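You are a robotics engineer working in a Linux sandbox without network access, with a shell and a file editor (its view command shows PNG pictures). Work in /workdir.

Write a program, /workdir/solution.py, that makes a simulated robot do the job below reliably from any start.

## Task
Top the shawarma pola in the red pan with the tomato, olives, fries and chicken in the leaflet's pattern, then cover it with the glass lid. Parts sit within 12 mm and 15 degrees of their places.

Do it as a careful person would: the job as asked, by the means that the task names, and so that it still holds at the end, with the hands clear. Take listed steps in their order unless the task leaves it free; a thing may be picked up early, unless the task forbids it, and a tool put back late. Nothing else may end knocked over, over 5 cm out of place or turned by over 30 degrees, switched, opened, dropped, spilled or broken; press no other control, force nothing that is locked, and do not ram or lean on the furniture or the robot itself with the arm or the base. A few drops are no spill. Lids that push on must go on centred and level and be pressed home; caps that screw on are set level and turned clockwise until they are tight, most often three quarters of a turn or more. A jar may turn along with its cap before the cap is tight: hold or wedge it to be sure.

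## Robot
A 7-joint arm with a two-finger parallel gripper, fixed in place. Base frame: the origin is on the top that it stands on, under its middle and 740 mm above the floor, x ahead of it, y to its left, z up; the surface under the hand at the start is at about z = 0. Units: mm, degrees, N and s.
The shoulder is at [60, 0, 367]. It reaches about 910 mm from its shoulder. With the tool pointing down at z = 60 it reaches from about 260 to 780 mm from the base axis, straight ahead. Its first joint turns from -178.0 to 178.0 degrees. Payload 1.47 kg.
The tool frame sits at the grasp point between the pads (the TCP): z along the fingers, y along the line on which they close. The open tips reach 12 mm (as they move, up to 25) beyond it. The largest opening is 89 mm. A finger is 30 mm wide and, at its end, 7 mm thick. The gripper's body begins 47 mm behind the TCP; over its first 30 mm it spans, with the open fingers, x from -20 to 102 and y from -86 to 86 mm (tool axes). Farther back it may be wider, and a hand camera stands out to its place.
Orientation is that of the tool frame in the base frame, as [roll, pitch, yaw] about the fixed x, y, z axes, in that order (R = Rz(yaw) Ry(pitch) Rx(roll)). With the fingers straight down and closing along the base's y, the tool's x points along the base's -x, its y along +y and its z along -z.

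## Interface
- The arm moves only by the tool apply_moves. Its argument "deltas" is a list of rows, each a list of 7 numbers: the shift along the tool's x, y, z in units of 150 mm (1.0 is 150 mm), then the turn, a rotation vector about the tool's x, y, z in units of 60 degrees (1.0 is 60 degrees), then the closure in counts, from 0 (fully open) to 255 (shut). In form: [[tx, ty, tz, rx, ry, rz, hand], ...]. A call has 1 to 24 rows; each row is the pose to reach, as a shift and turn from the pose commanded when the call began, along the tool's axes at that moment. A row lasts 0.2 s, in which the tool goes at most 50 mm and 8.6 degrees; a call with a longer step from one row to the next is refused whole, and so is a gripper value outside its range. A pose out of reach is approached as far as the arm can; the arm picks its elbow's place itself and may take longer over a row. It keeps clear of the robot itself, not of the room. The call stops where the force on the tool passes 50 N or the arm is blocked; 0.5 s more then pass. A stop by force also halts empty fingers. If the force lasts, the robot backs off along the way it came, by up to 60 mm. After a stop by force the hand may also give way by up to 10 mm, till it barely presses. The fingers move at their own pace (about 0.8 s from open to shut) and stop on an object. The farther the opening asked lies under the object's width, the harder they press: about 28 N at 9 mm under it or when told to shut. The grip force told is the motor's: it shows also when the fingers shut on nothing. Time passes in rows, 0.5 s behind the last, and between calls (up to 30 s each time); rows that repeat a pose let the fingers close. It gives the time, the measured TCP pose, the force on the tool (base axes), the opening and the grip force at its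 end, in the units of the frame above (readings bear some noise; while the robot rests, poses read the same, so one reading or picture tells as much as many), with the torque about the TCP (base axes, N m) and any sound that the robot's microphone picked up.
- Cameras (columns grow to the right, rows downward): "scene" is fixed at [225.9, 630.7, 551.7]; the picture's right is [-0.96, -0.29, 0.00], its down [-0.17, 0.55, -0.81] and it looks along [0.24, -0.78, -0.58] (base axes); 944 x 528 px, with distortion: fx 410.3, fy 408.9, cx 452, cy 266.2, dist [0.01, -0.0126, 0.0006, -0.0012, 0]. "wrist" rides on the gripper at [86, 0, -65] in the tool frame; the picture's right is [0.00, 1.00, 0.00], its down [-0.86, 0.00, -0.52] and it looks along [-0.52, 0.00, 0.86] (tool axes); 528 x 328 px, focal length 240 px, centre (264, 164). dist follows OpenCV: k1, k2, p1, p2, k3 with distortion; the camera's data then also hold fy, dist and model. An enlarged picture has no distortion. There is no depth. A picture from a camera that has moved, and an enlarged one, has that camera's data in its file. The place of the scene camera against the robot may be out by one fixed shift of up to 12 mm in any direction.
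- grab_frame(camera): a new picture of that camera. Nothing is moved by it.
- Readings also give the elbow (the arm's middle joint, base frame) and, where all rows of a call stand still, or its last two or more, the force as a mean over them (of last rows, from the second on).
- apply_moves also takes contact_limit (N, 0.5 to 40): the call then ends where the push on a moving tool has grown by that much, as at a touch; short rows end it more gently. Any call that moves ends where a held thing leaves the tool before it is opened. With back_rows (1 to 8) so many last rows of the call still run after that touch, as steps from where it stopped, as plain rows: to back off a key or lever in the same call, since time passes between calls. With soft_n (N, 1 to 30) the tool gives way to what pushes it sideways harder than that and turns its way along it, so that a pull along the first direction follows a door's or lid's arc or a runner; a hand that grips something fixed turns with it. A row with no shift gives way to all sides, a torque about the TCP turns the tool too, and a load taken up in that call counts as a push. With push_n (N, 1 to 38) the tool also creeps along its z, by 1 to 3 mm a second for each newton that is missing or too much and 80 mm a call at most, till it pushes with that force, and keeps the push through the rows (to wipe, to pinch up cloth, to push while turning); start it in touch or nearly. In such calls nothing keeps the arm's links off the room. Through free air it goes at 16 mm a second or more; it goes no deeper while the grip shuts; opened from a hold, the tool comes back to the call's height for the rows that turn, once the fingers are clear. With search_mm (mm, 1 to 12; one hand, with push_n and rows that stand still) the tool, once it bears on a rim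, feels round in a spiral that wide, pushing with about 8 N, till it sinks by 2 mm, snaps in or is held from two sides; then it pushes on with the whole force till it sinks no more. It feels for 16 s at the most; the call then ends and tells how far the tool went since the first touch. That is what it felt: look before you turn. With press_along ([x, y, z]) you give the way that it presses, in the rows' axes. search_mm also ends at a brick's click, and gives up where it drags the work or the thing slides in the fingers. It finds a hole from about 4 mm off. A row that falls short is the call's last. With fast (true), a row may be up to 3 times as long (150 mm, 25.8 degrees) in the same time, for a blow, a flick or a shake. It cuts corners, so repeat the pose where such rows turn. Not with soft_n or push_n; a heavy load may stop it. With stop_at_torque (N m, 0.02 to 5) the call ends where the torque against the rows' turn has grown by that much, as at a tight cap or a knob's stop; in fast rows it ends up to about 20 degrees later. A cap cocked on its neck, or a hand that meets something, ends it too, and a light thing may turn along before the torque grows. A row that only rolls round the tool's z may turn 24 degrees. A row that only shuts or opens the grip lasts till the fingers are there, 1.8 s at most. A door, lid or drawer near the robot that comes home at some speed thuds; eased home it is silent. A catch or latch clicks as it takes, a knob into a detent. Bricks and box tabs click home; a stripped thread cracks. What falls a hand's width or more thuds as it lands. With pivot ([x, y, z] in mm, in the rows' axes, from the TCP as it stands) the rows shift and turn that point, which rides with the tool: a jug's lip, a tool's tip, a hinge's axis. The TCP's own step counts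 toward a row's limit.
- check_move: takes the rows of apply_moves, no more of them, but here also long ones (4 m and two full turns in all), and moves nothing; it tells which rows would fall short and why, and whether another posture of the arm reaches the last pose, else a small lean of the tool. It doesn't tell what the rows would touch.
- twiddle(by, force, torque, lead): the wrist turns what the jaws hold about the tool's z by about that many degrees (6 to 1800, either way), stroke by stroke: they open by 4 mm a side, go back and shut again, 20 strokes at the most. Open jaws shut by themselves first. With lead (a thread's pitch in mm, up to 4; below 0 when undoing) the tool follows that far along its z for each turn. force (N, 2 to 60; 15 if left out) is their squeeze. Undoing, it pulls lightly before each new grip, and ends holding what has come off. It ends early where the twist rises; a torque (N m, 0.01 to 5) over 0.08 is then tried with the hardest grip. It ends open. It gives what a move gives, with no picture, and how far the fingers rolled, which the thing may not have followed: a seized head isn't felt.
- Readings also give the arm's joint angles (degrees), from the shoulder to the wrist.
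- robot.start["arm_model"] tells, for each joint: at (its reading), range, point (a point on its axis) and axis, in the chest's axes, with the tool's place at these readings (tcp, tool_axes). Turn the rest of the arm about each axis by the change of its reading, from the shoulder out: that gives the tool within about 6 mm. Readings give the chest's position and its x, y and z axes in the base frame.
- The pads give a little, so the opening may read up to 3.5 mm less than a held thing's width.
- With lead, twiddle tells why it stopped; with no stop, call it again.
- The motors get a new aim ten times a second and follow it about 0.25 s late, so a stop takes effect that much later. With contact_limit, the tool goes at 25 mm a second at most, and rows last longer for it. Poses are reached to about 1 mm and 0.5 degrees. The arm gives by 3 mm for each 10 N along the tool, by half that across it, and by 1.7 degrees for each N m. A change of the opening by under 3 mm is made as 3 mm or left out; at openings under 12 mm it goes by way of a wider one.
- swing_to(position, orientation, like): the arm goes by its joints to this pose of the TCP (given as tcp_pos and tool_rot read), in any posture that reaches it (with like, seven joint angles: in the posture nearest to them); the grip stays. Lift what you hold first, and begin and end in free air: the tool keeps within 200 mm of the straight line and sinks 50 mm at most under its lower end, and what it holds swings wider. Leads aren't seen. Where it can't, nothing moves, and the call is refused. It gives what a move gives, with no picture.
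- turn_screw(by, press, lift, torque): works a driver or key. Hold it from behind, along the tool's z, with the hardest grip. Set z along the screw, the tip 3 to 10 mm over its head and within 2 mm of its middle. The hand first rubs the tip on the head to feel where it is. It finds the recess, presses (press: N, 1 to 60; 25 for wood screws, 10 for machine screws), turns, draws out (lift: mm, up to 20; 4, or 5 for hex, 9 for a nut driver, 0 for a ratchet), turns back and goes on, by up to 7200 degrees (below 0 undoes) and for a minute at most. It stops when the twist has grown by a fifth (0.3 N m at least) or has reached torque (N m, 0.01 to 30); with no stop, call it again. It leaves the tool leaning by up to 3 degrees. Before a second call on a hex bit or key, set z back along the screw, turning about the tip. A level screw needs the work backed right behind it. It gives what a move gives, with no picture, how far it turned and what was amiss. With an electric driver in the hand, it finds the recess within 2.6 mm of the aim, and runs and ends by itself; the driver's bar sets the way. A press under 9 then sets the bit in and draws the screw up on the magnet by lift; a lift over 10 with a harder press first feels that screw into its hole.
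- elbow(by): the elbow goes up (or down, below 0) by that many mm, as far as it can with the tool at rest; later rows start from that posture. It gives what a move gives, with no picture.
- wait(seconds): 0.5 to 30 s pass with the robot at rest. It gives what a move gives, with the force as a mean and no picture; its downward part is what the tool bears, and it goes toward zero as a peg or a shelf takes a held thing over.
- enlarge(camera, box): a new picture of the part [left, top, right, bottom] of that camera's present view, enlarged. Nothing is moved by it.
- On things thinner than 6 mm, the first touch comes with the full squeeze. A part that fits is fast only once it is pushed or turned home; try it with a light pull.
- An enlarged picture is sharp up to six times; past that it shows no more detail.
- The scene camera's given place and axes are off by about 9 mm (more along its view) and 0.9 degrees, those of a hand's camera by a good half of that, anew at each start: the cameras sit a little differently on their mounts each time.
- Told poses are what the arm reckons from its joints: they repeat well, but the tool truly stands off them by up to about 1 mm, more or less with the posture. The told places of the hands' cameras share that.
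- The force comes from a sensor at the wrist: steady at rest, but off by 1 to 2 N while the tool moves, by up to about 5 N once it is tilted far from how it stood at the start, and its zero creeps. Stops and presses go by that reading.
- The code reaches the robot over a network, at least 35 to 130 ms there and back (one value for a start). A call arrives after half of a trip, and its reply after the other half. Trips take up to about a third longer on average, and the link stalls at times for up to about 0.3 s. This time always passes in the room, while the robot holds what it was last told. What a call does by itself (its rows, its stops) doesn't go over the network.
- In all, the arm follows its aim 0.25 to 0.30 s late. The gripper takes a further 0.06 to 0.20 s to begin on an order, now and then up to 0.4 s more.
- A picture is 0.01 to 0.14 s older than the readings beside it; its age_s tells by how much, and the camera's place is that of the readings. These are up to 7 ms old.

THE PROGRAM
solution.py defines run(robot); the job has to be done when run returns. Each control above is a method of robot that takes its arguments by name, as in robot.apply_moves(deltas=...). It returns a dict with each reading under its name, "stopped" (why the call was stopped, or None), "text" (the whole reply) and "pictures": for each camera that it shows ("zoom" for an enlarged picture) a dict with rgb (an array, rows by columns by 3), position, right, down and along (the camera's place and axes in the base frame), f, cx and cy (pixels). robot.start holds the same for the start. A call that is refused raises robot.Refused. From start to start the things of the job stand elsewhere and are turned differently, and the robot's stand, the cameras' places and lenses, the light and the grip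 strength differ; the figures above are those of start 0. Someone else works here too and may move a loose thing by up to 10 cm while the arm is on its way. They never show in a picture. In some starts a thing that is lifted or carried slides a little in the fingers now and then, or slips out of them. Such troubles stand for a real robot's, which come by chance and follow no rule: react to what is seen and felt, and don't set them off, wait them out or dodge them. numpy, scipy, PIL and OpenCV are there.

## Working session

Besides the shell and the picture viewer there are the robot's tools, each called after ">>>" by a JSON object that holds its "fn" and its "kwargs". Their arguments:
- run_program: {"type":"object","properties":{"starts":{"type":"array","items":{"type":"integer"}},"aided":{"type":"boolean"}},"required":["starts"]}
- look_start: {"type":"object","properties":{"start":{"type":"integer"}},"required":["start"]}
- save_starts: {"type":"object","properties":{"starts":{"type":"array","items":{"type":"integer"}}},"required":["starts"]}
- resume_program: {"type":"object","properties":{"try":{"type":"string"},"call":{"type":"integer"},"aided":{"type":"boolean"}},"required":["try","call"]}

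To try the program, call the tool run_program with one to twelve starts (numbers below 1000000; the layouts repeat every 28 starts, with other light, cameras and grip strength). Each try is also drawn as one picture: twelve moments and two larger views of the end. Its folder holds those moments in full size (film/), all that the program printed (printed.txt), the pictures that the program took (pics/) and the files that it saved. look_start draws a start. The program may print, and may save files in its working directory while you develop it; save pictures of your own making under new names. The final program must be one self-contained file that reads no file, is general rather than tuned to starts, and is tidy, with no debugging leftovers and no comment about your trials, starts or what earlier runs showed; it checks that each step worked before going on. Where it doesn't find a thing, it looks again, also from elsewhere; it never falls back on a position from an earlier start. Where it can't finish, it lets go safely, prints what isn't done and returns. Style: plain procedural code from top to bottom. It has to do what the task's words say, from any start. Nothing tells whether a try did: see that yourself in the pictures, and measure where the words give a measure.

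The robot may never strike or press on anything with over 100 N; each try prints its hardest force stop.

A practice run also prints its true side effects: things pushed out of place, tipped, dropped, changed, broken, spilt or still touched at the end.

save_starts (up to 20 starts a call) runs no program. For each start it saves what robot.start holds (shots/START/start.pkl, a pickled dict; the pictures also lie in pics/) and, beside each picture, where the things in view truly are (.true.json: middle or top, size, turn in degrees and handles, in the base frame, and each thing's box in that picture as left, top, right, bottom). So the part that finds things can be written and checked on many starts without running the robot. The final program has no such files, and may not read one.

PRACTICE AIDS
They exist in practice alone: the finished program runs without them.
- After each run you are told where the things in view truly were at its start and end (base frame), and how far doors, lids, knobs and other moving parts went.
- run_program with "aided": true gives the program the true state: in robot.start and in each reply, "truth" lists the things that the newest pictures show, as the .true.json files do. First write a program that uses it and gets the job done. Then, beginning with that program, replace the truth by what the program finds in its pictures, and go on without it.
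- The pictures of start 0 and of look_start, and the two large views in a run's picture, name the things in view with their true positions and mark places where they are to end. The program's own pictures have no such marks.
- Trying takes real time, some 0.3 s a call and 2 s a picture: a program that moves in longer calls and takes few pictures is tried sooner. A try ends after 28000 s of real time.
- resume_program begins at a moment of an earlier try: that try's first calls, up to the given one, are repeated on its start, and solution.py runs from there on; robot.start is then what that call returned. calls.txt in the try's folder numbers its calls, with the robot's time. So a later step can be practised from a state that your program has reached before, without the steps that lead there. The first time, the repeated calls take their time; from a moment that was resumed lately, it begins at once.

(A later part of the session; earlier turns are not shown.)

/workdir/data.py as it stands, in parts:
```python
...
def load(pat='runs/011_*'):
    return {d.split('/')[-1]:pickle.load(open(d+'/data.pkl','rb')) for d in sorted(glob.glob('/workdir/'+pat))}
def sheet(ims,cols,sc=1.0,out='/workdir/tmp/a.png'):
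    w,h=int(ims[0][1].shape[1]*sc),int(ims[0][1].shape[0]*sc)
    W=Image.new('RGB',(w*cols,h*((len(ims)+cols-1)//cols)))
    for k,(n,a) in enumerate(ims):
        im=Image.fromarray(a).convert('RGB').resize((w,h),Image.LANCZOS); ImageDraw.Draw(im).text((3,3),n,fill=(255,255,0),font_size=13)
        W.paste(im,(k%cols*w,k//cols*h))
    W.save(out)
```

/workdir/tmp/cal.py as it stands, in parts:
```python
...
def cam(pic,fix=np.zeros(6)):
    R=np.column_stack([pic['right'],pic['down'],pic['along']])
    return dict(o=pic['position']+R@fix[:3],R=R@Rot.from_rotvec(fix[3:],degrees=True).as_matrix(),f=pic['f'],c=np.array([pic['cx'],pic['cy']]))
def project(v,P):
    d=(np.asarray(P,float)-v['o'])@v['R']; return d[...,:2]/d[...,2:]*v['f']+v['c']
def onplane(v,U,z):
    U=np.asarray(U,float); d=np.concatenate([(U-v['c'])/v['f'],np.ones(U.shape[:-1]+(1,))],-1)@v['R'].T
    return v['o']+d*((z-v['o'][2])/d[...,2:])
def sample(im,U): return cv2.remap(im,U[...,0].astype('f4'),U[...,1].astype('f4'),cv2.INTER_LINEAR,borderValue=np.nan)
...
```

View /workdir/tmp/a.png

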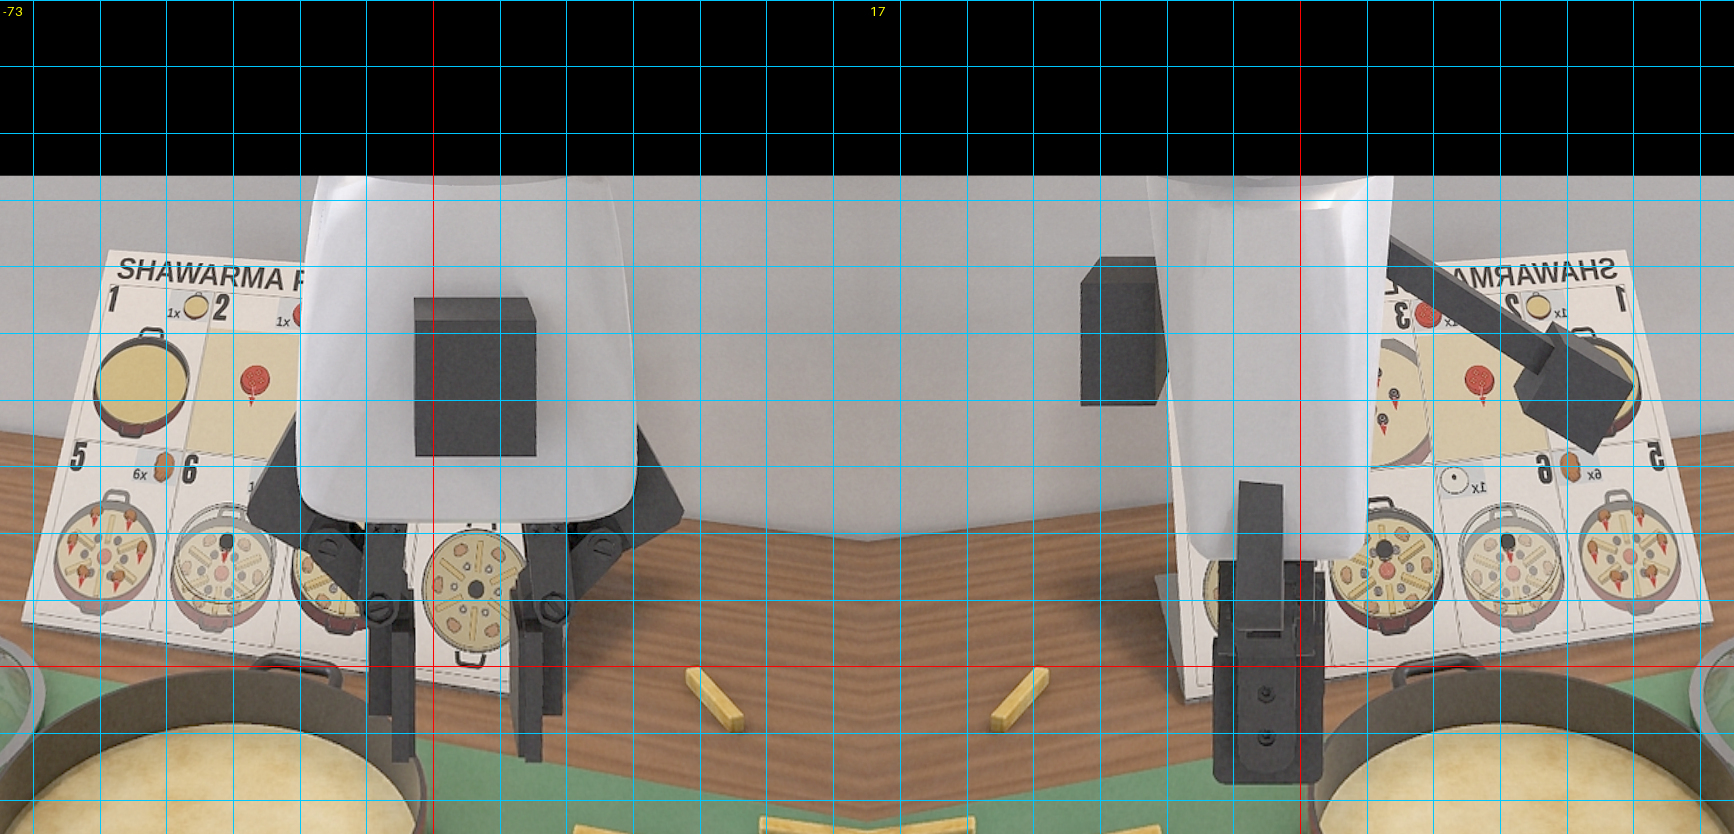

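```bash
cd /workdir && ls -la && cat core.py && cat data.py && cat tmp/cal.py
```

```text
total 52
drwxr-xr-x  7 agent agent 4096 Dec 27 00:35 .
drwxr-xr-x 22 root  root  4096 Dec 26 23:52 ..
-rw-r--r--  1 agent agent 1986 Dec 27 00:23 core.py
-rw-r--r--  1 agent agent  607 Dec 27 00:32 data.py
-rw-r--r--  1 agent agent 2021 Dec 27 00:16 lib0.py
-rw-r--r--  1 agent agent  566 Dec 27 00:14 mont.py
drwxr-xr-x  2 agent agent 4096 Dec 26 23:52 pics
drwxr-xr-x 25 agent agent 4096 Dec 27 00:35 runs
drwxr-xr-x 30 agent agent 4096 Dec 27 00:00 shots
-rw-r--r--  1 agent agent 2598 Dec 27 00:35 solution.py
drwxr-xr-x  3 agent agent 4096 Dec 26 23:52 start0
drwxr-xr-x  2 agent agent 4096 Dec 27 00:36 tmp
import numpy as np, pickle, time
from scipy.spatial.transform import Rotation as Rot
FLIP=np.diag([1.,-1,-1])
arm={}
def unit(deg): return np.array([np.cos(np.radians(deg)),np.sin(np.radians(deg))])
def pose(p,yaw=0.,lean=(0.,0.)): return np.array([*p,yaw,*lean],float)
def axes(q):
    return (Rot.from_rotvec([q[5],-q[4],0],degrees=True)*Rot.from_euler('z',q[3],degrees=True)).as_matrix()@FLIP
def measured(r,near):
    R=Rot.from_euler('xyz',r['tool_rot'],degrees=True).as_matrix(); z=R[:,2]; s=np.hypot(z[0],z[1])
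    lean=z[:2]/max(s,1e-9)*np.degrees(np.arctan2(s,-z[2]))
    x=Rot.from_rotvec([-lean[1],lean[0],0],degrees=True).apply(R[:,0]); yaw=np.degrees(np.arctan2(x[1],x[0]))
    return pose(r['tcp_pos'],near+(yaw-near+180)%360-180,lean)
def init(robot):
    arm.update(robot=robot,last=robot.start,hand=0); j=robot.start['joint angles']
    arm['q']=measured(robot.start,j[0]+j[2]-j[6]-j[4]*np.cos(np.radians(j[5])))
def line(a,b,step=45,turn=8):
    n=int(np.ceil(max(np.linalg.norm(b[:3]-a[:3])/step,np.linalg.norm(b[3:]-a[3:])/turn,1)))
    return [a+(b-a)*k/n for k in range(1,n+1)]
def rows(qs,hand):
    R=axes(arm['q']); return [[*map(float,R.T@(q[:3]-arm['q'][:3])/150),*map(float,Rot.from_matrix(R.T@axes(q)).as_rotvec(degrees=True)/60),int(hand)] for q in qs]
def go(*ways,w=None,step=45,turn=8,**kw):
    if w is not None: arm['hand']=round(255*(1-w/89))
    qs=[];a=arm['q']
    for b in ways: qs+=line(a,b,step,turn); a=b
    n=int(170/turn) if turn>8 else 21
    for i in range(0,len(qs),n):
        r=arm['last']=arm['robot'].apply_moves(deltas=rows(qs[i:i+n],arm['hand']),**kw); arm['q']=qs[i:i+n][-1]
        m=measured(r,arm['q'][3])
        if r['stopped'] or np.abs(m-arm['q']).max()>4:
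            print('STOP',r['stopped'],arm['q'].round(1),m.round(1),r['text'].split('\n')[-4:-2]); arm['q']=m; return False
    return True
def J():
    r=arm['last']; return (r['t'],r['tcp_pos'],r['tool_rot'],r['joint angles'],r['elbow'],r['force'],r['grip_width'])
import pickle,glob,numpy as np
from PIL import Image,ImageDraw
def load(pat='runs/011_*'):
    return {d.split('/')[-1]:pickle.load(open(d+'/data.pkl','rb')) for d in sorted(glob.glob('/workdir/'+pat))}
def sheet(ims,cols,sc=1.0,out='/workdir/tmp/a.png'):
    w,h=int(ims[0][1].shape[1]*sc),int(ims[0][1].shape[0]*sc)
    W=Image.new('RGB',(w*cols,h*((len(ims)+cols-1)//cols)))
    for k,(n,a) in enumerate(ims):
        im=Image.fromarray(a).convert('RGB').resize((w,h),Image.LANCZOS); ImageDraw.Draw(im).text((3,3),n,fill=(255,255,0),font_size=13)
        W.paste(im,(k%cols*w,k//cols*h))
    W.save(out)
import sys; sys.path.insert(0,'/workdir')
from data import *
import cv2
from scipy.spatial.transform import Rotation as Rot
from scipy.optimize import least_squares
from scipy import ndimage as ndi
np.set_printoptions(precision=2,suppress=True,linewidth=200)
def cam(pic,fix=np.zeros(6)):
    R=np.column_stack([pic['right'],pic['down'],pic['along']])
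    return dict(o=pic['position']+R@fix[:3],R=R@Rot.from_rotvec(fix[3:],degrees=True).as_matrix(),f=pic['f'],c=np.array([pic['cx'],pic['cy']]))
def project(v,P):
    d=(np.asarray(P,float)-v['o'])@v['R']; return d[...,:2]/d[...,2:]*v['f']+v['c']
def onplane(v,U,z):
    U=np.asarray(U,float); d=np.concatenate([(U-v['c'])/v['f'],np.ones(U.shape[:-1]+(1,))],-1)@v['R'].T
    return v['o']+d*((z-v['o'][2])/d[...,2:])
def sample(im,U): return cv2.remap(im,U[...,0].astype('f4'),U[...,1].astype('f4'),cv2.INTER_LINEAR,borderValue=np.nan)
def edge(pic,c):
    v=cam(pic); a=np.radians(np.arange(0,360,3))[:,None]; r=np.arange(92,128,.5)
    U=project(v,np.stack([c[0]+r*np.cos(a),c[1]+r*np.sin(a),30+0*r*a],-1))
    g=sample(pic['rgb'][...,0].astype('f4'),U)
    d=-ndi.gaussian_filter1d(g,2,axis=1,order=1); ok=np.isfinite(d).all(1); d=np.nan_to_num(d); k=d.argmax(1).clip(1,len(r)-2); i=np.arange(len(k))
    w=np.clip(d-0.5*d[i,k][:,None],0,None)*(abs(np.arange(len(r))-k[:,None])<8); kk=(w*np.arange(len(r))).sum(1)/(w.sum(1)+1e-9)
    ok&=d[i,k]>0.4*np.median(d[i,k][ok]); rr=r[0]+.5*kk
    return project(v,np.stack([c[0]+rr*np.cos(a[:,0]),c[1]+rr*np.sin(a[:,0]),30+0*rr],-1))[ok]
def calib(x,free=True):
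    c=np.array(x['start'][0]['centre'][:2]); P=[d['pic'] for d in x['D'] if d['tag'] in('S2','C')]; E=[edge(p,c) for p in P]
    def res(t):
        out=[]
        for p,e in zip(P,E):
            v=cam(p,t[:6]); q=onplane(v,e,30+t[10]); out.append((np.hypot(*(q[:,:2]-t[6:8]).T)-t[8]-t[9]*(v['o'][2]-30)/240))
        return np.concatenate(out+[t[:3]/5,t[3:6]/.5,[(t[8]-110)/(3 if free else .1),t[9]/.3,t[10]/(.3 if free else .01)]])
    s=least_squares(res,[0,0,0,0,0,0,*c,110,0,0],loss='soft_l1',f_scale=.5)
    return s.x,np.median(abs(s.fun)),c
if __name__=='__main__':
    for n,x in load().items():
        t,e,c=calib(x); print(n,t[:6],t[6:8]-c,t[8:],round(e,2))
```

```bash
cd /workdir && cat solution.py && ls runs runs/011_start0 && nproc && free -g && cat shots/0/pics/*wrist*.true.json | head -80
```

```text
import numpy as np, pickle, time
from scipy.spatial.transform import Rotation as Rot
FLIP=np.diag([1.,-1,-1])
arm={}
def unit(deg): return np.array([np.cos(np.radians(deg)),np.sin(np.radians(deg))])
def pose(p,yaw=0.,lean=(0.,0.)): return np.array([*p,yaw,*lean],float)
def axes(q):
    return (Rot.from_rotvec([q[5],-q[4],0],degrees=True)*Rot.from_euler('z',q[3],degrees=True)).as_matrix()@FLIP
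def measured(r,near):
    R=Rot.from_euler('xyz',r['tool_rot'],degrees=True).as_matrix(); z=R[:,2]; s=np.hypot(z[0],z[1])
    lean=z[:2]/max(s,1e-9)*np.degrees(np.arctan2(s,-z[2]))
    x=Rot.from_rotvec([-lean[1],lean[0],0],degrees=True).apply(R[:,0]); yaw=np.degrees(np.arctan2(x[1],x[0]))
    return pose(r['tcp_pos'],near+(yaw-near+180)%360-180,lean)
def init(robot):
    arm.update(robot=robot,last=robot.start,hand=0); j=robot.start['joint angles']
    arm['q']=measured(robot.start,j[0]+j[2]-j[6]-j[4]*np.cos(np.radians(j[5])))
def line(a,b,step=45,turn=8):
    n=int(np.ceil(max(np.linalg.norm(b[:3]-a[:3])/step,np.linalg.norm(b[3:]-a[3:])/turn,1)))
    return [a+(b-a)*k/n for k in range(1,n+1)]
def rows(qs,hand):
    R=axes(arm['q']); return [[*map(float,R.T@(q[:3]-arm['q'][:3])/150),*map(float,Rot.from_matrix(R.T@axes(q)).as_rotvec(degrees=True)/60),int(hand)] for q in qs]
def go(*ways,w=None,step=45,turn=8,**kw):
    if w is not None: arm['hand']=round(255*(1-w/89))
    qs=[];a=arm['q']
    for b in ways: qs+=line(a,b,step,turn); a=b
    n=int(170/turn) if turn>8 else 21
    for i in range(0,len(qs),n):
        r=arm['last']=arm['robot'].apply_moves(deltas=rows(qs[i:i+n],arm['hand']),**kw); arm['q']=qs[i:i+n][-1]
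        m=measured(r,arm['q'][3])
        if r['stopped'] or np.abs(m-arm['q']).max()>4:
            print('STOP',r['stopped'],arm['q'].round(1),m.round(1),r['text'].split('\n')[-4:-2]); arm['q']=m; return False
    return True
def J():
    r=arm['last']; return (r['t'],r['tcp_pos'],r['tool_rot'],r['joint angles'],r['elbow'],r['force'],r['grip_width'])
def run(robot):
    init(robot); pic=robot.grab_frame(camera='scene')['pictures']['scene']; print(arm['q'])
    go(pose([400,100,330],0),pose([330,250,330],-73),w=30)
    for yaw,lean in ((-73,[0,0]),(17,[0,0])):
        go(pose([330,250,330],yaw,lean))
        d=np.array([330,250,370])-pic['position']; u=np.array([d@pic['right'],d@pic['down']])/(d@pic['along'])*pic['f']+[pic['cx'],pic['cy']]; print(u,J())
        r=robot.enlarge(camera='scene',box=[int(u[0]-190),int(max(0,u[1]-110)),int(u[0]+190),int(max(0,u[1]-110)+215)])
        pickle.dump((r['pictures']['zoom'],arm['q']),open(f'side{yaw}.pkl','wb'))
runs:
003_start0
004_start0
005_start0
006_start0
007_start0
008_start0
009_start0
010_start2
010_start20
010_start24
010_start6
011_start0
011_start13
011_start18
011_start19
011_start2
011_start21
011_start23
011_start27
011_start4
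011_start9
012_start0
013_start0

runs/011_start0:
calls.txt
data.pkl
film
film.png
pics
printed.txt
solution.py
2
               total        used        free      shared  buff/cache   available
Mem:               3           0           3           0           0           3
Swap:              0           0           0
{"time_s": 0.0, "things": [{"name": "red nonstick pan", "centre": [553.0, -45.0, 38.0], "size": [249.0, 316.0, 55.0], "yaw": -180.0, "tilt": 0, "foot_top_z": [10.0, 65.0], "box": [104, 128, 273, 246]}, {"name": "glass lid", "centre": [843.0, -108.0, 40.0], "size": [249.0, 249.0, 60.0], "yaw": 91.0, "tilt": 0, "foot_top_z": [10.0, 70.0], "box": [163, 242, 236, 302]}, {"name": "french fry", "centre": [290.0, -327.0, 6.0], "size": [64.0, 12.0, 12.0], "yaw": 123.0, "tilt": 0, "foot_top_z": [0.0, 12.0]}, {"name": "chicken piece", "centre": [383.0, 1.0, 18.0], "size": [34.0, 23.0, 16.0], "yaw": -154.0, "tilt": 0, "foot_top_z": [10.0, 26.0], "box": [199, 90, 217, 111]}, {"name": "olive ring", "centre": [413.0, 70.0, 15.0], "size": [19.0, 19.0, 10.0], "yaw": 0.0, "tilt": 0, "foot_top_z": [10.0, 20.0], "box": [245, 111, 256, 123]}, {"name": "french fry", "centre": [223.0, -180.0, 16.0], "size": [64.0, 12.0, 12.0], "yaw": -175.0, "tilt": 0, "foot_top_z": [10.0, 22.0], "box": [58, 0, 74, 9]}, {"name": "chicken piece", "centre": [273.0, -43.0, 18.0], "size": [34.0, 23.0, 16.0], "yaw": 165.0, "tilt": 0, "foot_top_z": [10.0, 26.0], "box": [158, 9, 177, 37]}, {"name": "olive ring", "centre": [362.0, -50.0, 15.0], "size": [19.0, 19.0, 10.0], "yaw": -62.0, "tilt": 0, "foot_top_z": [10.0, 20.0], "box": [169, 81, 181, 93]}, {"name": "french fry", "centre": [328.0, -138.0, 16.0], "size": [64.0, 12.0, 12.0], "yaw": -179.0, "tilt": 0, "foot_top_z": [10.0, 22.0], "box": [101, 41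, 125, 87]}, {"name": "chicken piece", "centre": [198.0, -43.0, 18.0], "size": [34.0, 23.0, 16.0], "yaw": 176.0, "tilt": 0, "foot_top_z": [10.0, 26.0]}, {"name": "olive ring", "centre": [313.0, 70.0, 15.0], "size": [19.0, 19.0, 10.0], "yaw": 0.0, "tilt": 0, "foot_top_z": [10.0, 20.0], "box": [242, 46, 255, 60]}, {"name": "french fry", "centre": [237.0, -144.0, 16.0], "size": [64.0, 12.0, 12.0], "yaw": 177.0, "tilt": 0, "foot_top_z": [10.0, 22.0], "box": [83, 0, 100, 20]}, {"name": "chicken piece", "centre": [271.0, 157.0, 8.0], "size": [34.0, 23.0, 16.0], "yaw": -152.0, "tilt": 180, "foot_top_z": [0.0, 16.0], "box": [298, 6, 318, 33]}, {"name": "olive ring", "centre": [250.0, 71.0, 15.0], "size": [19.0, 19.0, 10.0], "yaw": 160.0, "tilt": 0, "foot_top_z": [10.0, 20.0], "box": [240, 0, 254, 11]}, {"name": "french fry", "centre": [328.0, -96.0, 16.0], "size": [64.0, 12.0, 12.0], "yaw": -176.0, "tilt": 0, "foot_top_z": [10.0, 22.0], "box": [129, 41, 152, 87]}, {"name": "chicken piece", "centre": [273.0, 11.0, 18.0], "size": [34.0, 23.0, 16.0], "yaw": -178.0, "tilt": 0, "foot_top_z": [10.0, 26.0], "box": [196, 8, 214, 37]}]}
```

View /workdir/start0/pics/000_scene.png

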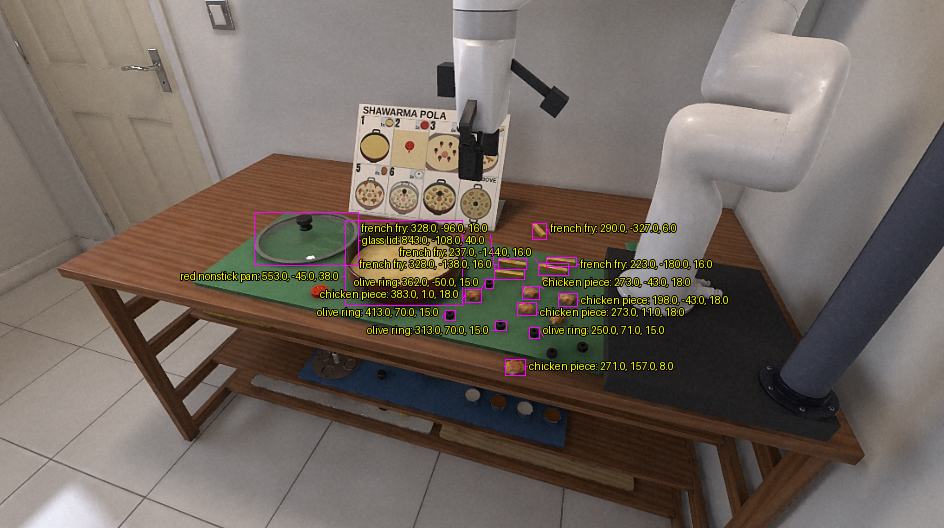

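```bash
cd /workdir && python3 -c "
from data import *
X=load()
x=X['011_start0']
sheet([(d['tag'],d['pic']['rgb']) for d in x['D'] if not d['tag'].endswith('Z')],3,1.0)
print([(d['tag'],d['pic']['rgb'].shape,d['pic']['f'],d['pic']['position'].round(0)) for d in x['D']])
print(x['D'][0]['pic'].keys(), x['D'][0]['read'])
"; cat tmp/leaf.py
```

```text
[('S1', (328, 528, 3), 239.5, array([478., -81., 394.])), ('S2', (328, 528, 3), 239.5, array([651., -60., 436.])), ('C', (328, 528, 3), 239.5, array([565.,  24., 270.])), ('C', (328, 528, 3), 239.5, array([603., -46., 260.])), ('C', (328, 528, 3), 239.5, array([ 574., -164.,  330.])), ('S3', (328, 528, 3), 239.5, array([768., -31., 384.])), ('tomato', (328, 528, 3), 239.5, array([787.,  78., 216.])), ('tomatoZ', (328, 528, 3), 958.2, array([787.,  78., 216.])), ('P1', (328, 528, 3), 239.5, array([486.,  59., 206.])), ('P3', (328, 528, 3), 239.5, array([376., -32., 170.])), ('odd', (328, 528, 3), 239.5, array([ 392., -297.,  198.])), ('oddZ', (328, 528, 3), 958.2, array([ 392., -297.,  198.])), ('odd', (328, 528, 3), 239.5, array([373., 140., 197.])), ('oddZ', (328, 528, 3), 958.2, array([373., 140., 197.])), ('odd2', (328, 528, 3), 239.5, array([292., 252., 193.])), ('odd2Z', (328, 528, 3), 958.2, array([292., 252., 193.])), ('ch', (328, 528, 3), 239.5, array([396., -39., 205.])), ('chZ', (328, 528, 3), 1190.5, array([396., -39., 205.])), ('ch', (328, 528, 3), 239.5, array([286.,  -5., 206.])), ('chZ', (328, 528, 3), 1204.6, array([287.,  -5., 206.]))]
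dict_keys(['position', 'right', 'down', 'along', 'f', 'cx', 'cy', 'age_s', 'rgb']) {'stopped': None, 'text': "t: 3.8\ntcp_pos: [399.7, -80.5, 320.1]\ntool_rot: [-180.0, -6.2, -0.3]\nforce: [0.1, -0.3, 0.7]\nft_torque: [0.04, 0.01, 0.0]\ngrip_width: 60.1\nfinger_force: 0.0\njoint angles: [20.1, -32.7, -30.8, 145.4, -18.0, 58.4, 1.7]\nelbow: [-43.9, -66.0, 638.0]\njoints allow a turn about the tool's z of: [240.0, -210.0]\nchest position: [-0.2, 0.0, 366.9]\nchest axes: [[1.0, 0.0, 0.0], [0.0, 1.0, 0.0], [0.0, 0.0, 1.0]]", 't': 3.8, 'tcp_pos': [399.7, -80.5, 320.1], 'tool_rot': [-180.0, -6.2, -0.3], 'force': [0.1, -0.3, 0.7], 'ft_torque': [0.04, 0.01, 0.0], 'grip_width': 60.1, 'finger_force': 0.0, 'joint angles': [20.1, -32.7, -30.8, 145.4, -18.0, 58.4, 1.7], 'elbow': [-43.9, -66.0, 638.0], "joints allow a turn about the tool's z of": [240.0, -210.0], 'chest position': [-0.2, 0.0, 366.9], 'chest axes': [[1.0, 0.0, 0.0], [0.0, 1.0, 0.0], [0.0, 0.0, 1.0]]}
import cv2,glob,numpy as np,json
fs=sorted(glob.glob('runs/006_start0/pics/*zoom.png'))
ims=[cv2.imread(f) for f in fs]; cs=[json.load(open(f[:-3]+'json')) for f in fs]
# stitch 1,2 in wrist pixel coordinates x10
S=10
out=np.zeros((1120,1120,3),np.uint8)
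for im,c in zip(ims[:3],cs[:3]):
    k=239.5/c['f']
    M=np.array([[k*S,0,(264-c['cx']*k-245)*S],[0,k*S,(164-c['cy']*k-100)*S]])
    w=cv2.warpAffine(im,M,(1120,1120),flags=cv2.INTER_CUBIC); m=cv2.erode(cv2.warpAffine(np.ones(im.shape[:2],np.uint8),M,(1120,1120)),np.ones((5,5)))>0
    out[m]=w[m]
out=cv2.rotate(out,cv2.ROTATE_180)
cv2.imwrite('tmp/a.png',out)
```

View /workdir/tmp/a.png

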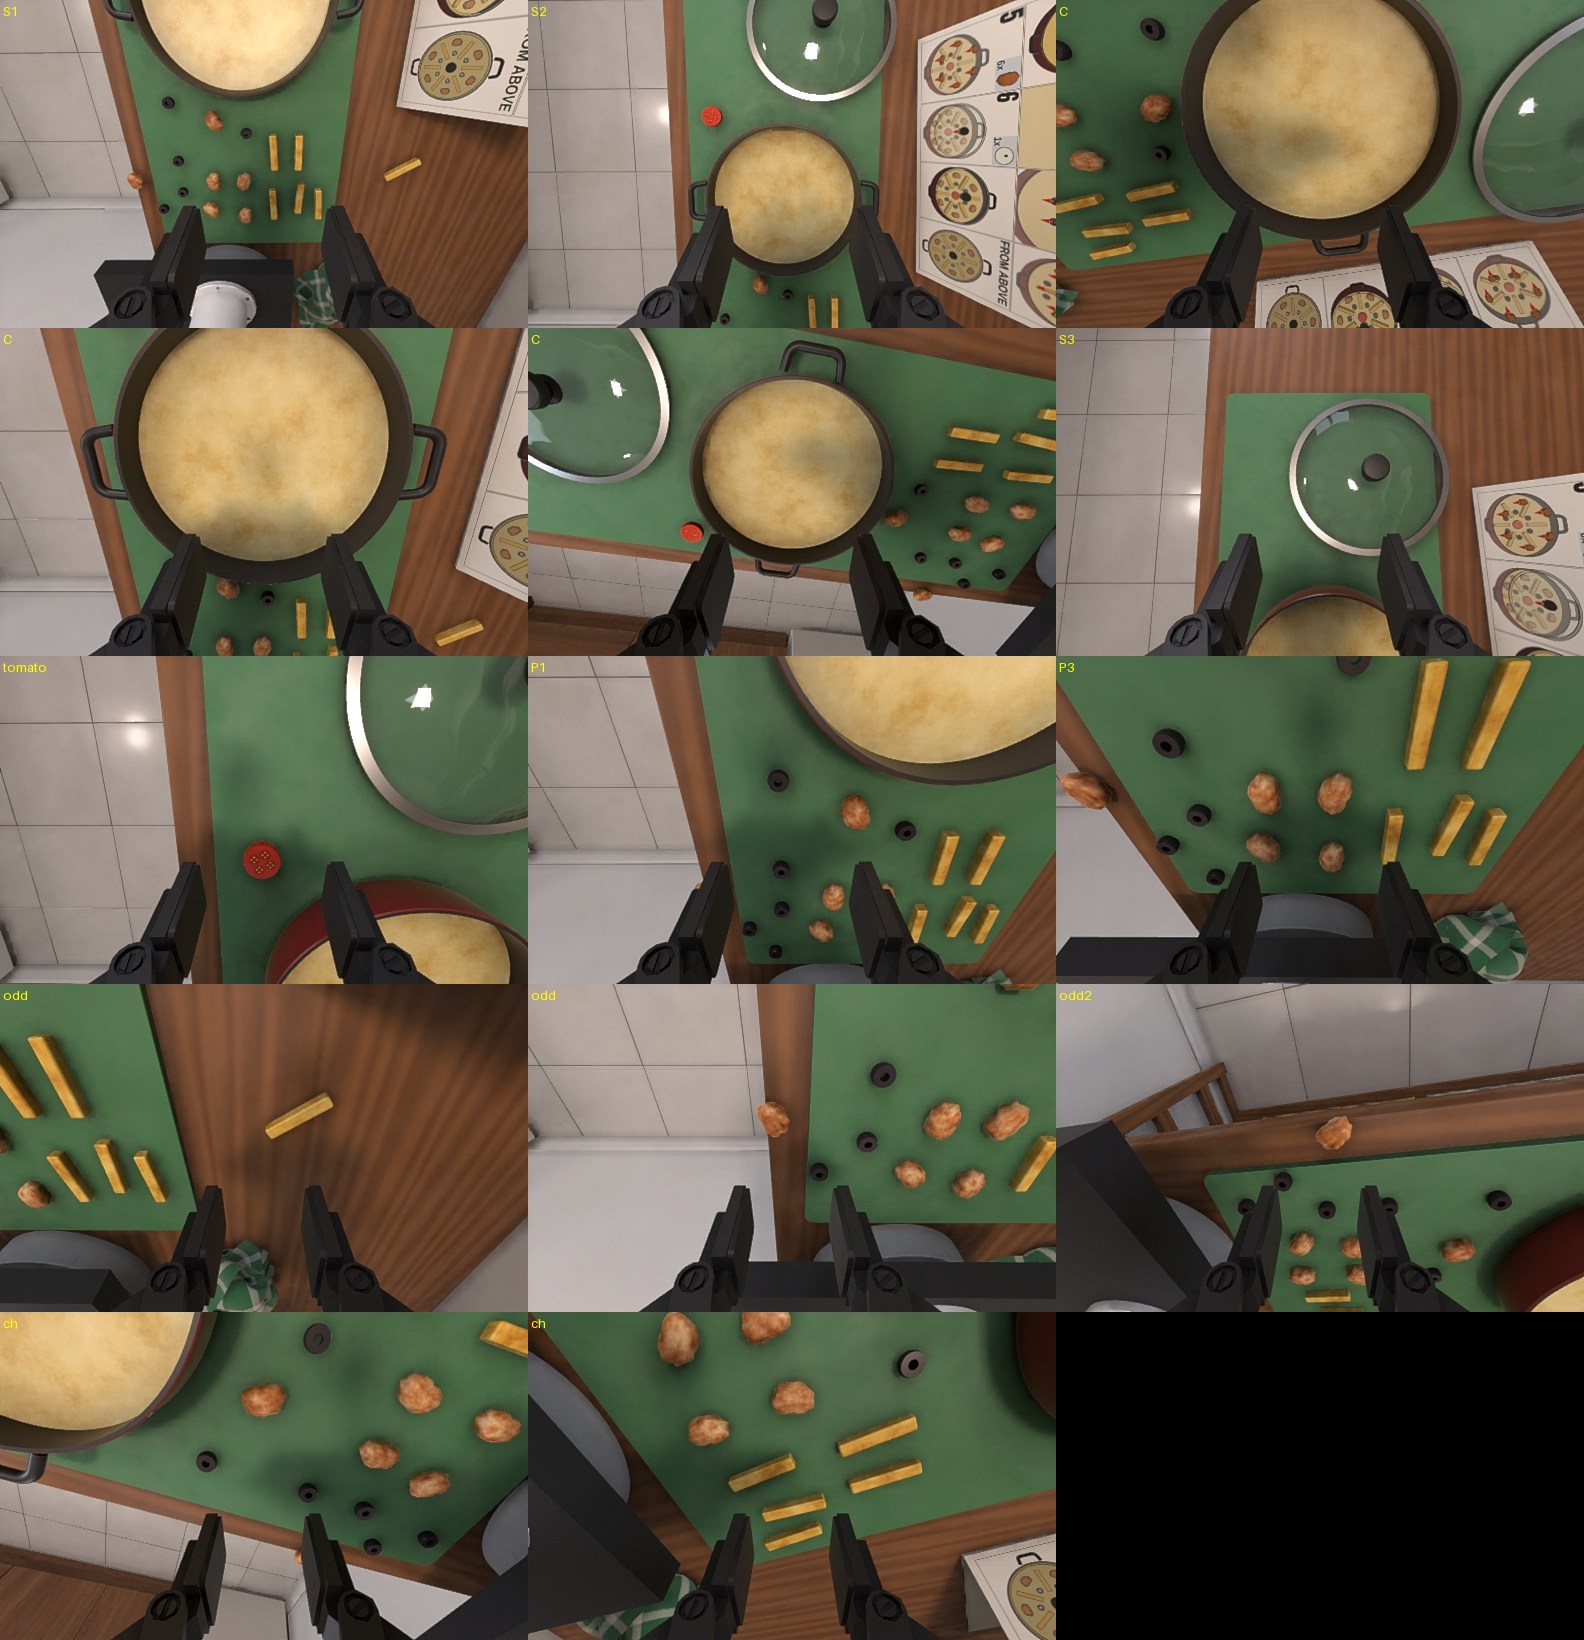

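```bash
cd /workdir && python3 tmp/leaf.py && cp tmp/a.png tmp/leaf.png && ls runs/006_start0/pics runs/005_start0/pics runs/004_start0/pics
```

```text
runs/004_start0/pics:
015_wrist.json
015_wrist.png
016_zoom.json
016_zoom.png
017_zoom.json
017_zoom.png
018_zoom.json
018_zoom.png
019_zoom.json
019_zoom.png
020_zoom.json
020_zoom.png
021_zoom.json
021_zoom.png
022_zoom.json
022_zoom.png
023_zoom.json
023_zoom.png

runs/005_start0/pics:
016_wrist.json
016_wrist.png
018_wrist.json
018_wrist.png

runs/006_start0/pics:
018_wrist.json
018_wrist.png
019_zoom.json
019_zoom.png
020_zoom.json
020_zoom.png
021_zoom.json
021_zoom.png
022_zoom.json
022_zoom.png
023_zoom.json
023_zoom.png
```

View /workdir/tmp/leaf.png

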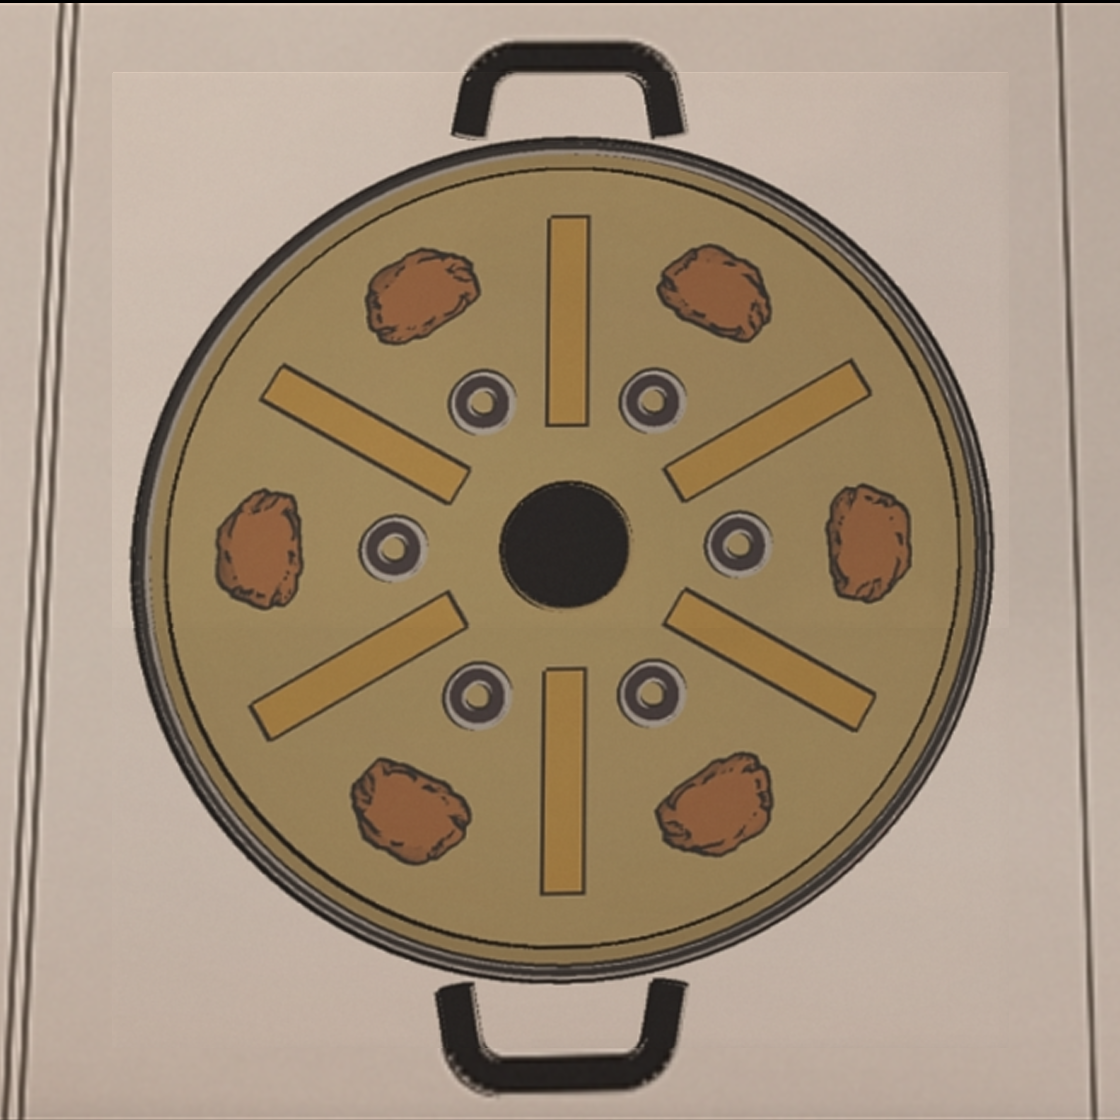

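```bash
cd /workdir && cat > tmp/cal2.py <<'EOF'
import sys; sys.path.insert(0,'/workdir'); sys.path.insert(0,'/workdir/tmp')
from cal import *
def fingers(pic,w):
    m=np.zeros(pic['rgb'].shape[:2],np.uint8)
    return m
def edge(pic,c,fix=np.zeros(6)):
    v=cam(pic,fix); a=np.radians(np.arange(0,360,3))[:,None]; r=np.arange(104,137,.5)
    U=project(v,np.stack([c[0]+r*np.cos(a),c[1]+r*np.sin(a),30+0*r*a],-1))
    g=sample(pic['rgb'][...,0].astype('f4'),U)
    d=-ndi.gaussian_filter1d(g,2,axis=1,order=1); ok=np.isfinite(d).all(1); d=np.nan_to_num(d); k=d.argmax(1).clip(1,len(r)-2); i=np.arange(len(k))
    w=np.clip(d-0.5*d[i,k][:,None],0,None)*(abs(np.arange(len(r))-k[:,None])<8); kk=(w*np.arange(len(r))).sum(1)/(w.sum(1)+1e-9)
    ok&=d[i,k]>0.4*np.median(d[i,k][ok]); rr=r[0]+.5*kk
    E=project(v,np.stack([c[0]+rr*np.cos(a[:,0]),c[1]+rr*np.sin(a[:,0]),30+0*rr],-1))
    ok&=((v['o'][:2]-c)@np.stack([np.cos(a[:,0]),np.sin(a[:,0])]))<105
    ok&=~((E[:,1]>195)&(abs(E[:,0]-264)>45))
    return E[ok]
def calib(x,free=True,R=120.5):
    c=np.array(x['start'][0]['centre'][:2]); P=[d['pic'] for d in x['D'] if d['tag'] in('S2','C')]; E=[edge(p,c) for p in P]
    def res(t):
        out=[]
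        for p,e in zip(P,E):
            v=cam(p,t[:6]); q=onplane(v,e,30+t[9]); out.append((np.hypot(*(q[:,:2]-t[6:8]).T)-t[8]))
        return np.concatenate(out+[t[:3]/5,t[3:6]/.5,[(t[8]-R)/(3 if free else .1),t[9]/(.01)]])
    s=least_squares(res,[0,0,0,0,0,0,*c,R,0],loss='soft_l1',f_scale=.3)
    return s.x,np.median(abs(s.fun)),c
if __name__=='__main__':
    for n,x in load('runs/01[01]_*').items():
        t,e,c=calib(x); print(n,t[:6],t[6:8]-c,t[8:],round(e,2),[d['pic']['f'] for d in x['D']][0])
        t,e,c=calib(x,False,120); print('     fixed',t[:6],t[6:8]-c,t[8:],round(e,2))
EOF
python3 tmp/cal2.py; python3 -c "
from data import *
X=load('runs/01[01]_*')
sheet([(n,x['D'][1]['pic']['rgb'][100:328,330:528]) for n,x in X.items()],7,1.2)
"
```

```text
010_start2 [ 4.49  0.78  8.28  0.16 -0.32 -0.06] [ 0.18 -0.59] [120.31   0.  ] 0.19 239.5
     fixed [ 4.78  0.76  8.65  0.16 -0.37 -0.08] [ 0.26 -0.54] [120.16   0.  ] 0.18
010_start20 [-4.58  0.74 -4.82 -0.18 -0.25 -0.68] [-1.41  0.15] [121.21   0.  ] 0.31 239.5
     fixed [-3.4   0.71 -3.84 -0.16 -0.43 -0.8 ] [-1.15  0.21] [120.83   0.  ] 0.31
010_start24 [ 3.32 -1.74 -7.24 -0.37 -0.03  0.76] [-0.38 -1.09] [120.66   0.  ] 0.22 239.5
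     fixed [ 3.91 -1.73 -6.74 -0.35 -0.12  0.72] [-0.26 -1.05] [120.47   0.  ] 0.21
010_start6 [-1.05  3.03  7.03 -0.21  0.09  0.15] [-0.67 -0.5 ] [120.67   0.  ] 0.15 239.5
     fixed [-0.6   3.02  7.43 -0.2   0.02  0.12] [-0.57 -0.47] [120.51   0.  ] 0.14
011_start0 [-0.52 -1.85 -2.72  0.27 -0.04  0.2 ] [-0.57  1.17] [120.55   0.  ] 0.24 239.5
     fixed [-0.5  -2.01 -1.97  0.25 -0.05  0.19] [-0.54  1.16] [120.24   0.  ] 0.23
011_start13 [-0.89  2.05  0.23  0.33  0.38 -0.34] [ 0.24 -0.21] [120.87   0.  ] 0.16 239.5
     fixed [-0.82  1.94  0.73  0.32  0.37 -0.35] [ 0.27 -0.21] [120.66   0.  ] 0.16
011_start18 [ 0.48 -4.89 -5.7  -0.42  0.38 -0.43] [ 0.48 -0.11] [120.67   0.  ] 0.14 239.5
     fixed [ 0.57 -5.   -5.17 -0.43  0.36 -0.44] [ 0.51 -0.11] [120.44   0.  ] 0.14
011_start19 [-2.68 -6.25  2.57  0.04  0.72 -0.61] [-0.45 -0.02] [120.61   0.  ] 0.23 239.5
     fixed [-2.87 -6.38  3.31  0.02  0.75 -0.58] [-0.42 -0.03] [120.31   0.  ] 0.23
011_start2 [2.73 0.65 7.76 0.18 0.   0.28] [-0.13 -0.35] [120.55   0.  ] 0.21 239.5
     fixed [2.55 0.59 8.53 0.18 0.03 0.32] [-0.1  -0.34] [120.23   0.  ] 0.2
011_start21 [-4.54 -0.58 -6.42  0.19  0.33  0.38] [-0.38  0.03] [121.11   0.  ] 0.22 239.5
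     fixed [-4.8  -0.76 -5.44  0.17  0.37  0.43] [-0.35  0.03] [120.72   0.  ] 0.23
011_start23 [-4.91 -4.99  2.86  0.19  0.43  0.13] [0.14 0.75] [120.81   0.  ] 0.18 239.5
     fixed [-4.96 -5.14  3.76  0.17  0.43  0.16] [0.17 0.74] [120.41   0.  ] 0.18
011_start27 [-2.77 -3.98  3.31  0.32  0.17 -0.39] [-2.04  0.74] [120.35   0.  ] 0.19 239.5
     fixed [-2.79 -4.09  3.93  0.31  0.17 -0.37] [-2.01  0.73] [120.09   0.  ] 0.2
011_start4 [ 6.95 -0.35 -6.99 -0.76 -0.11  0.38] [-0.77 -0.2 ] [121.55   0.  ] 0.47 239.5
     fixed [ 6.92 -0.51 -5.22 -0.78 -0.11  0.33] [-0.74 -0.24] [120.83   0.  ] 0.48
011_start9 [-0.76  2.24  7.64 -0.45  0.71  0.76] [-0.96  0.32] [120.16   0.  ] 0.25 239.5
     fixed [-0.87  2.15  7.99 -0.46  0.72  0.78] [-0.95  0.31] [120.02   0.  ] 0.25
```

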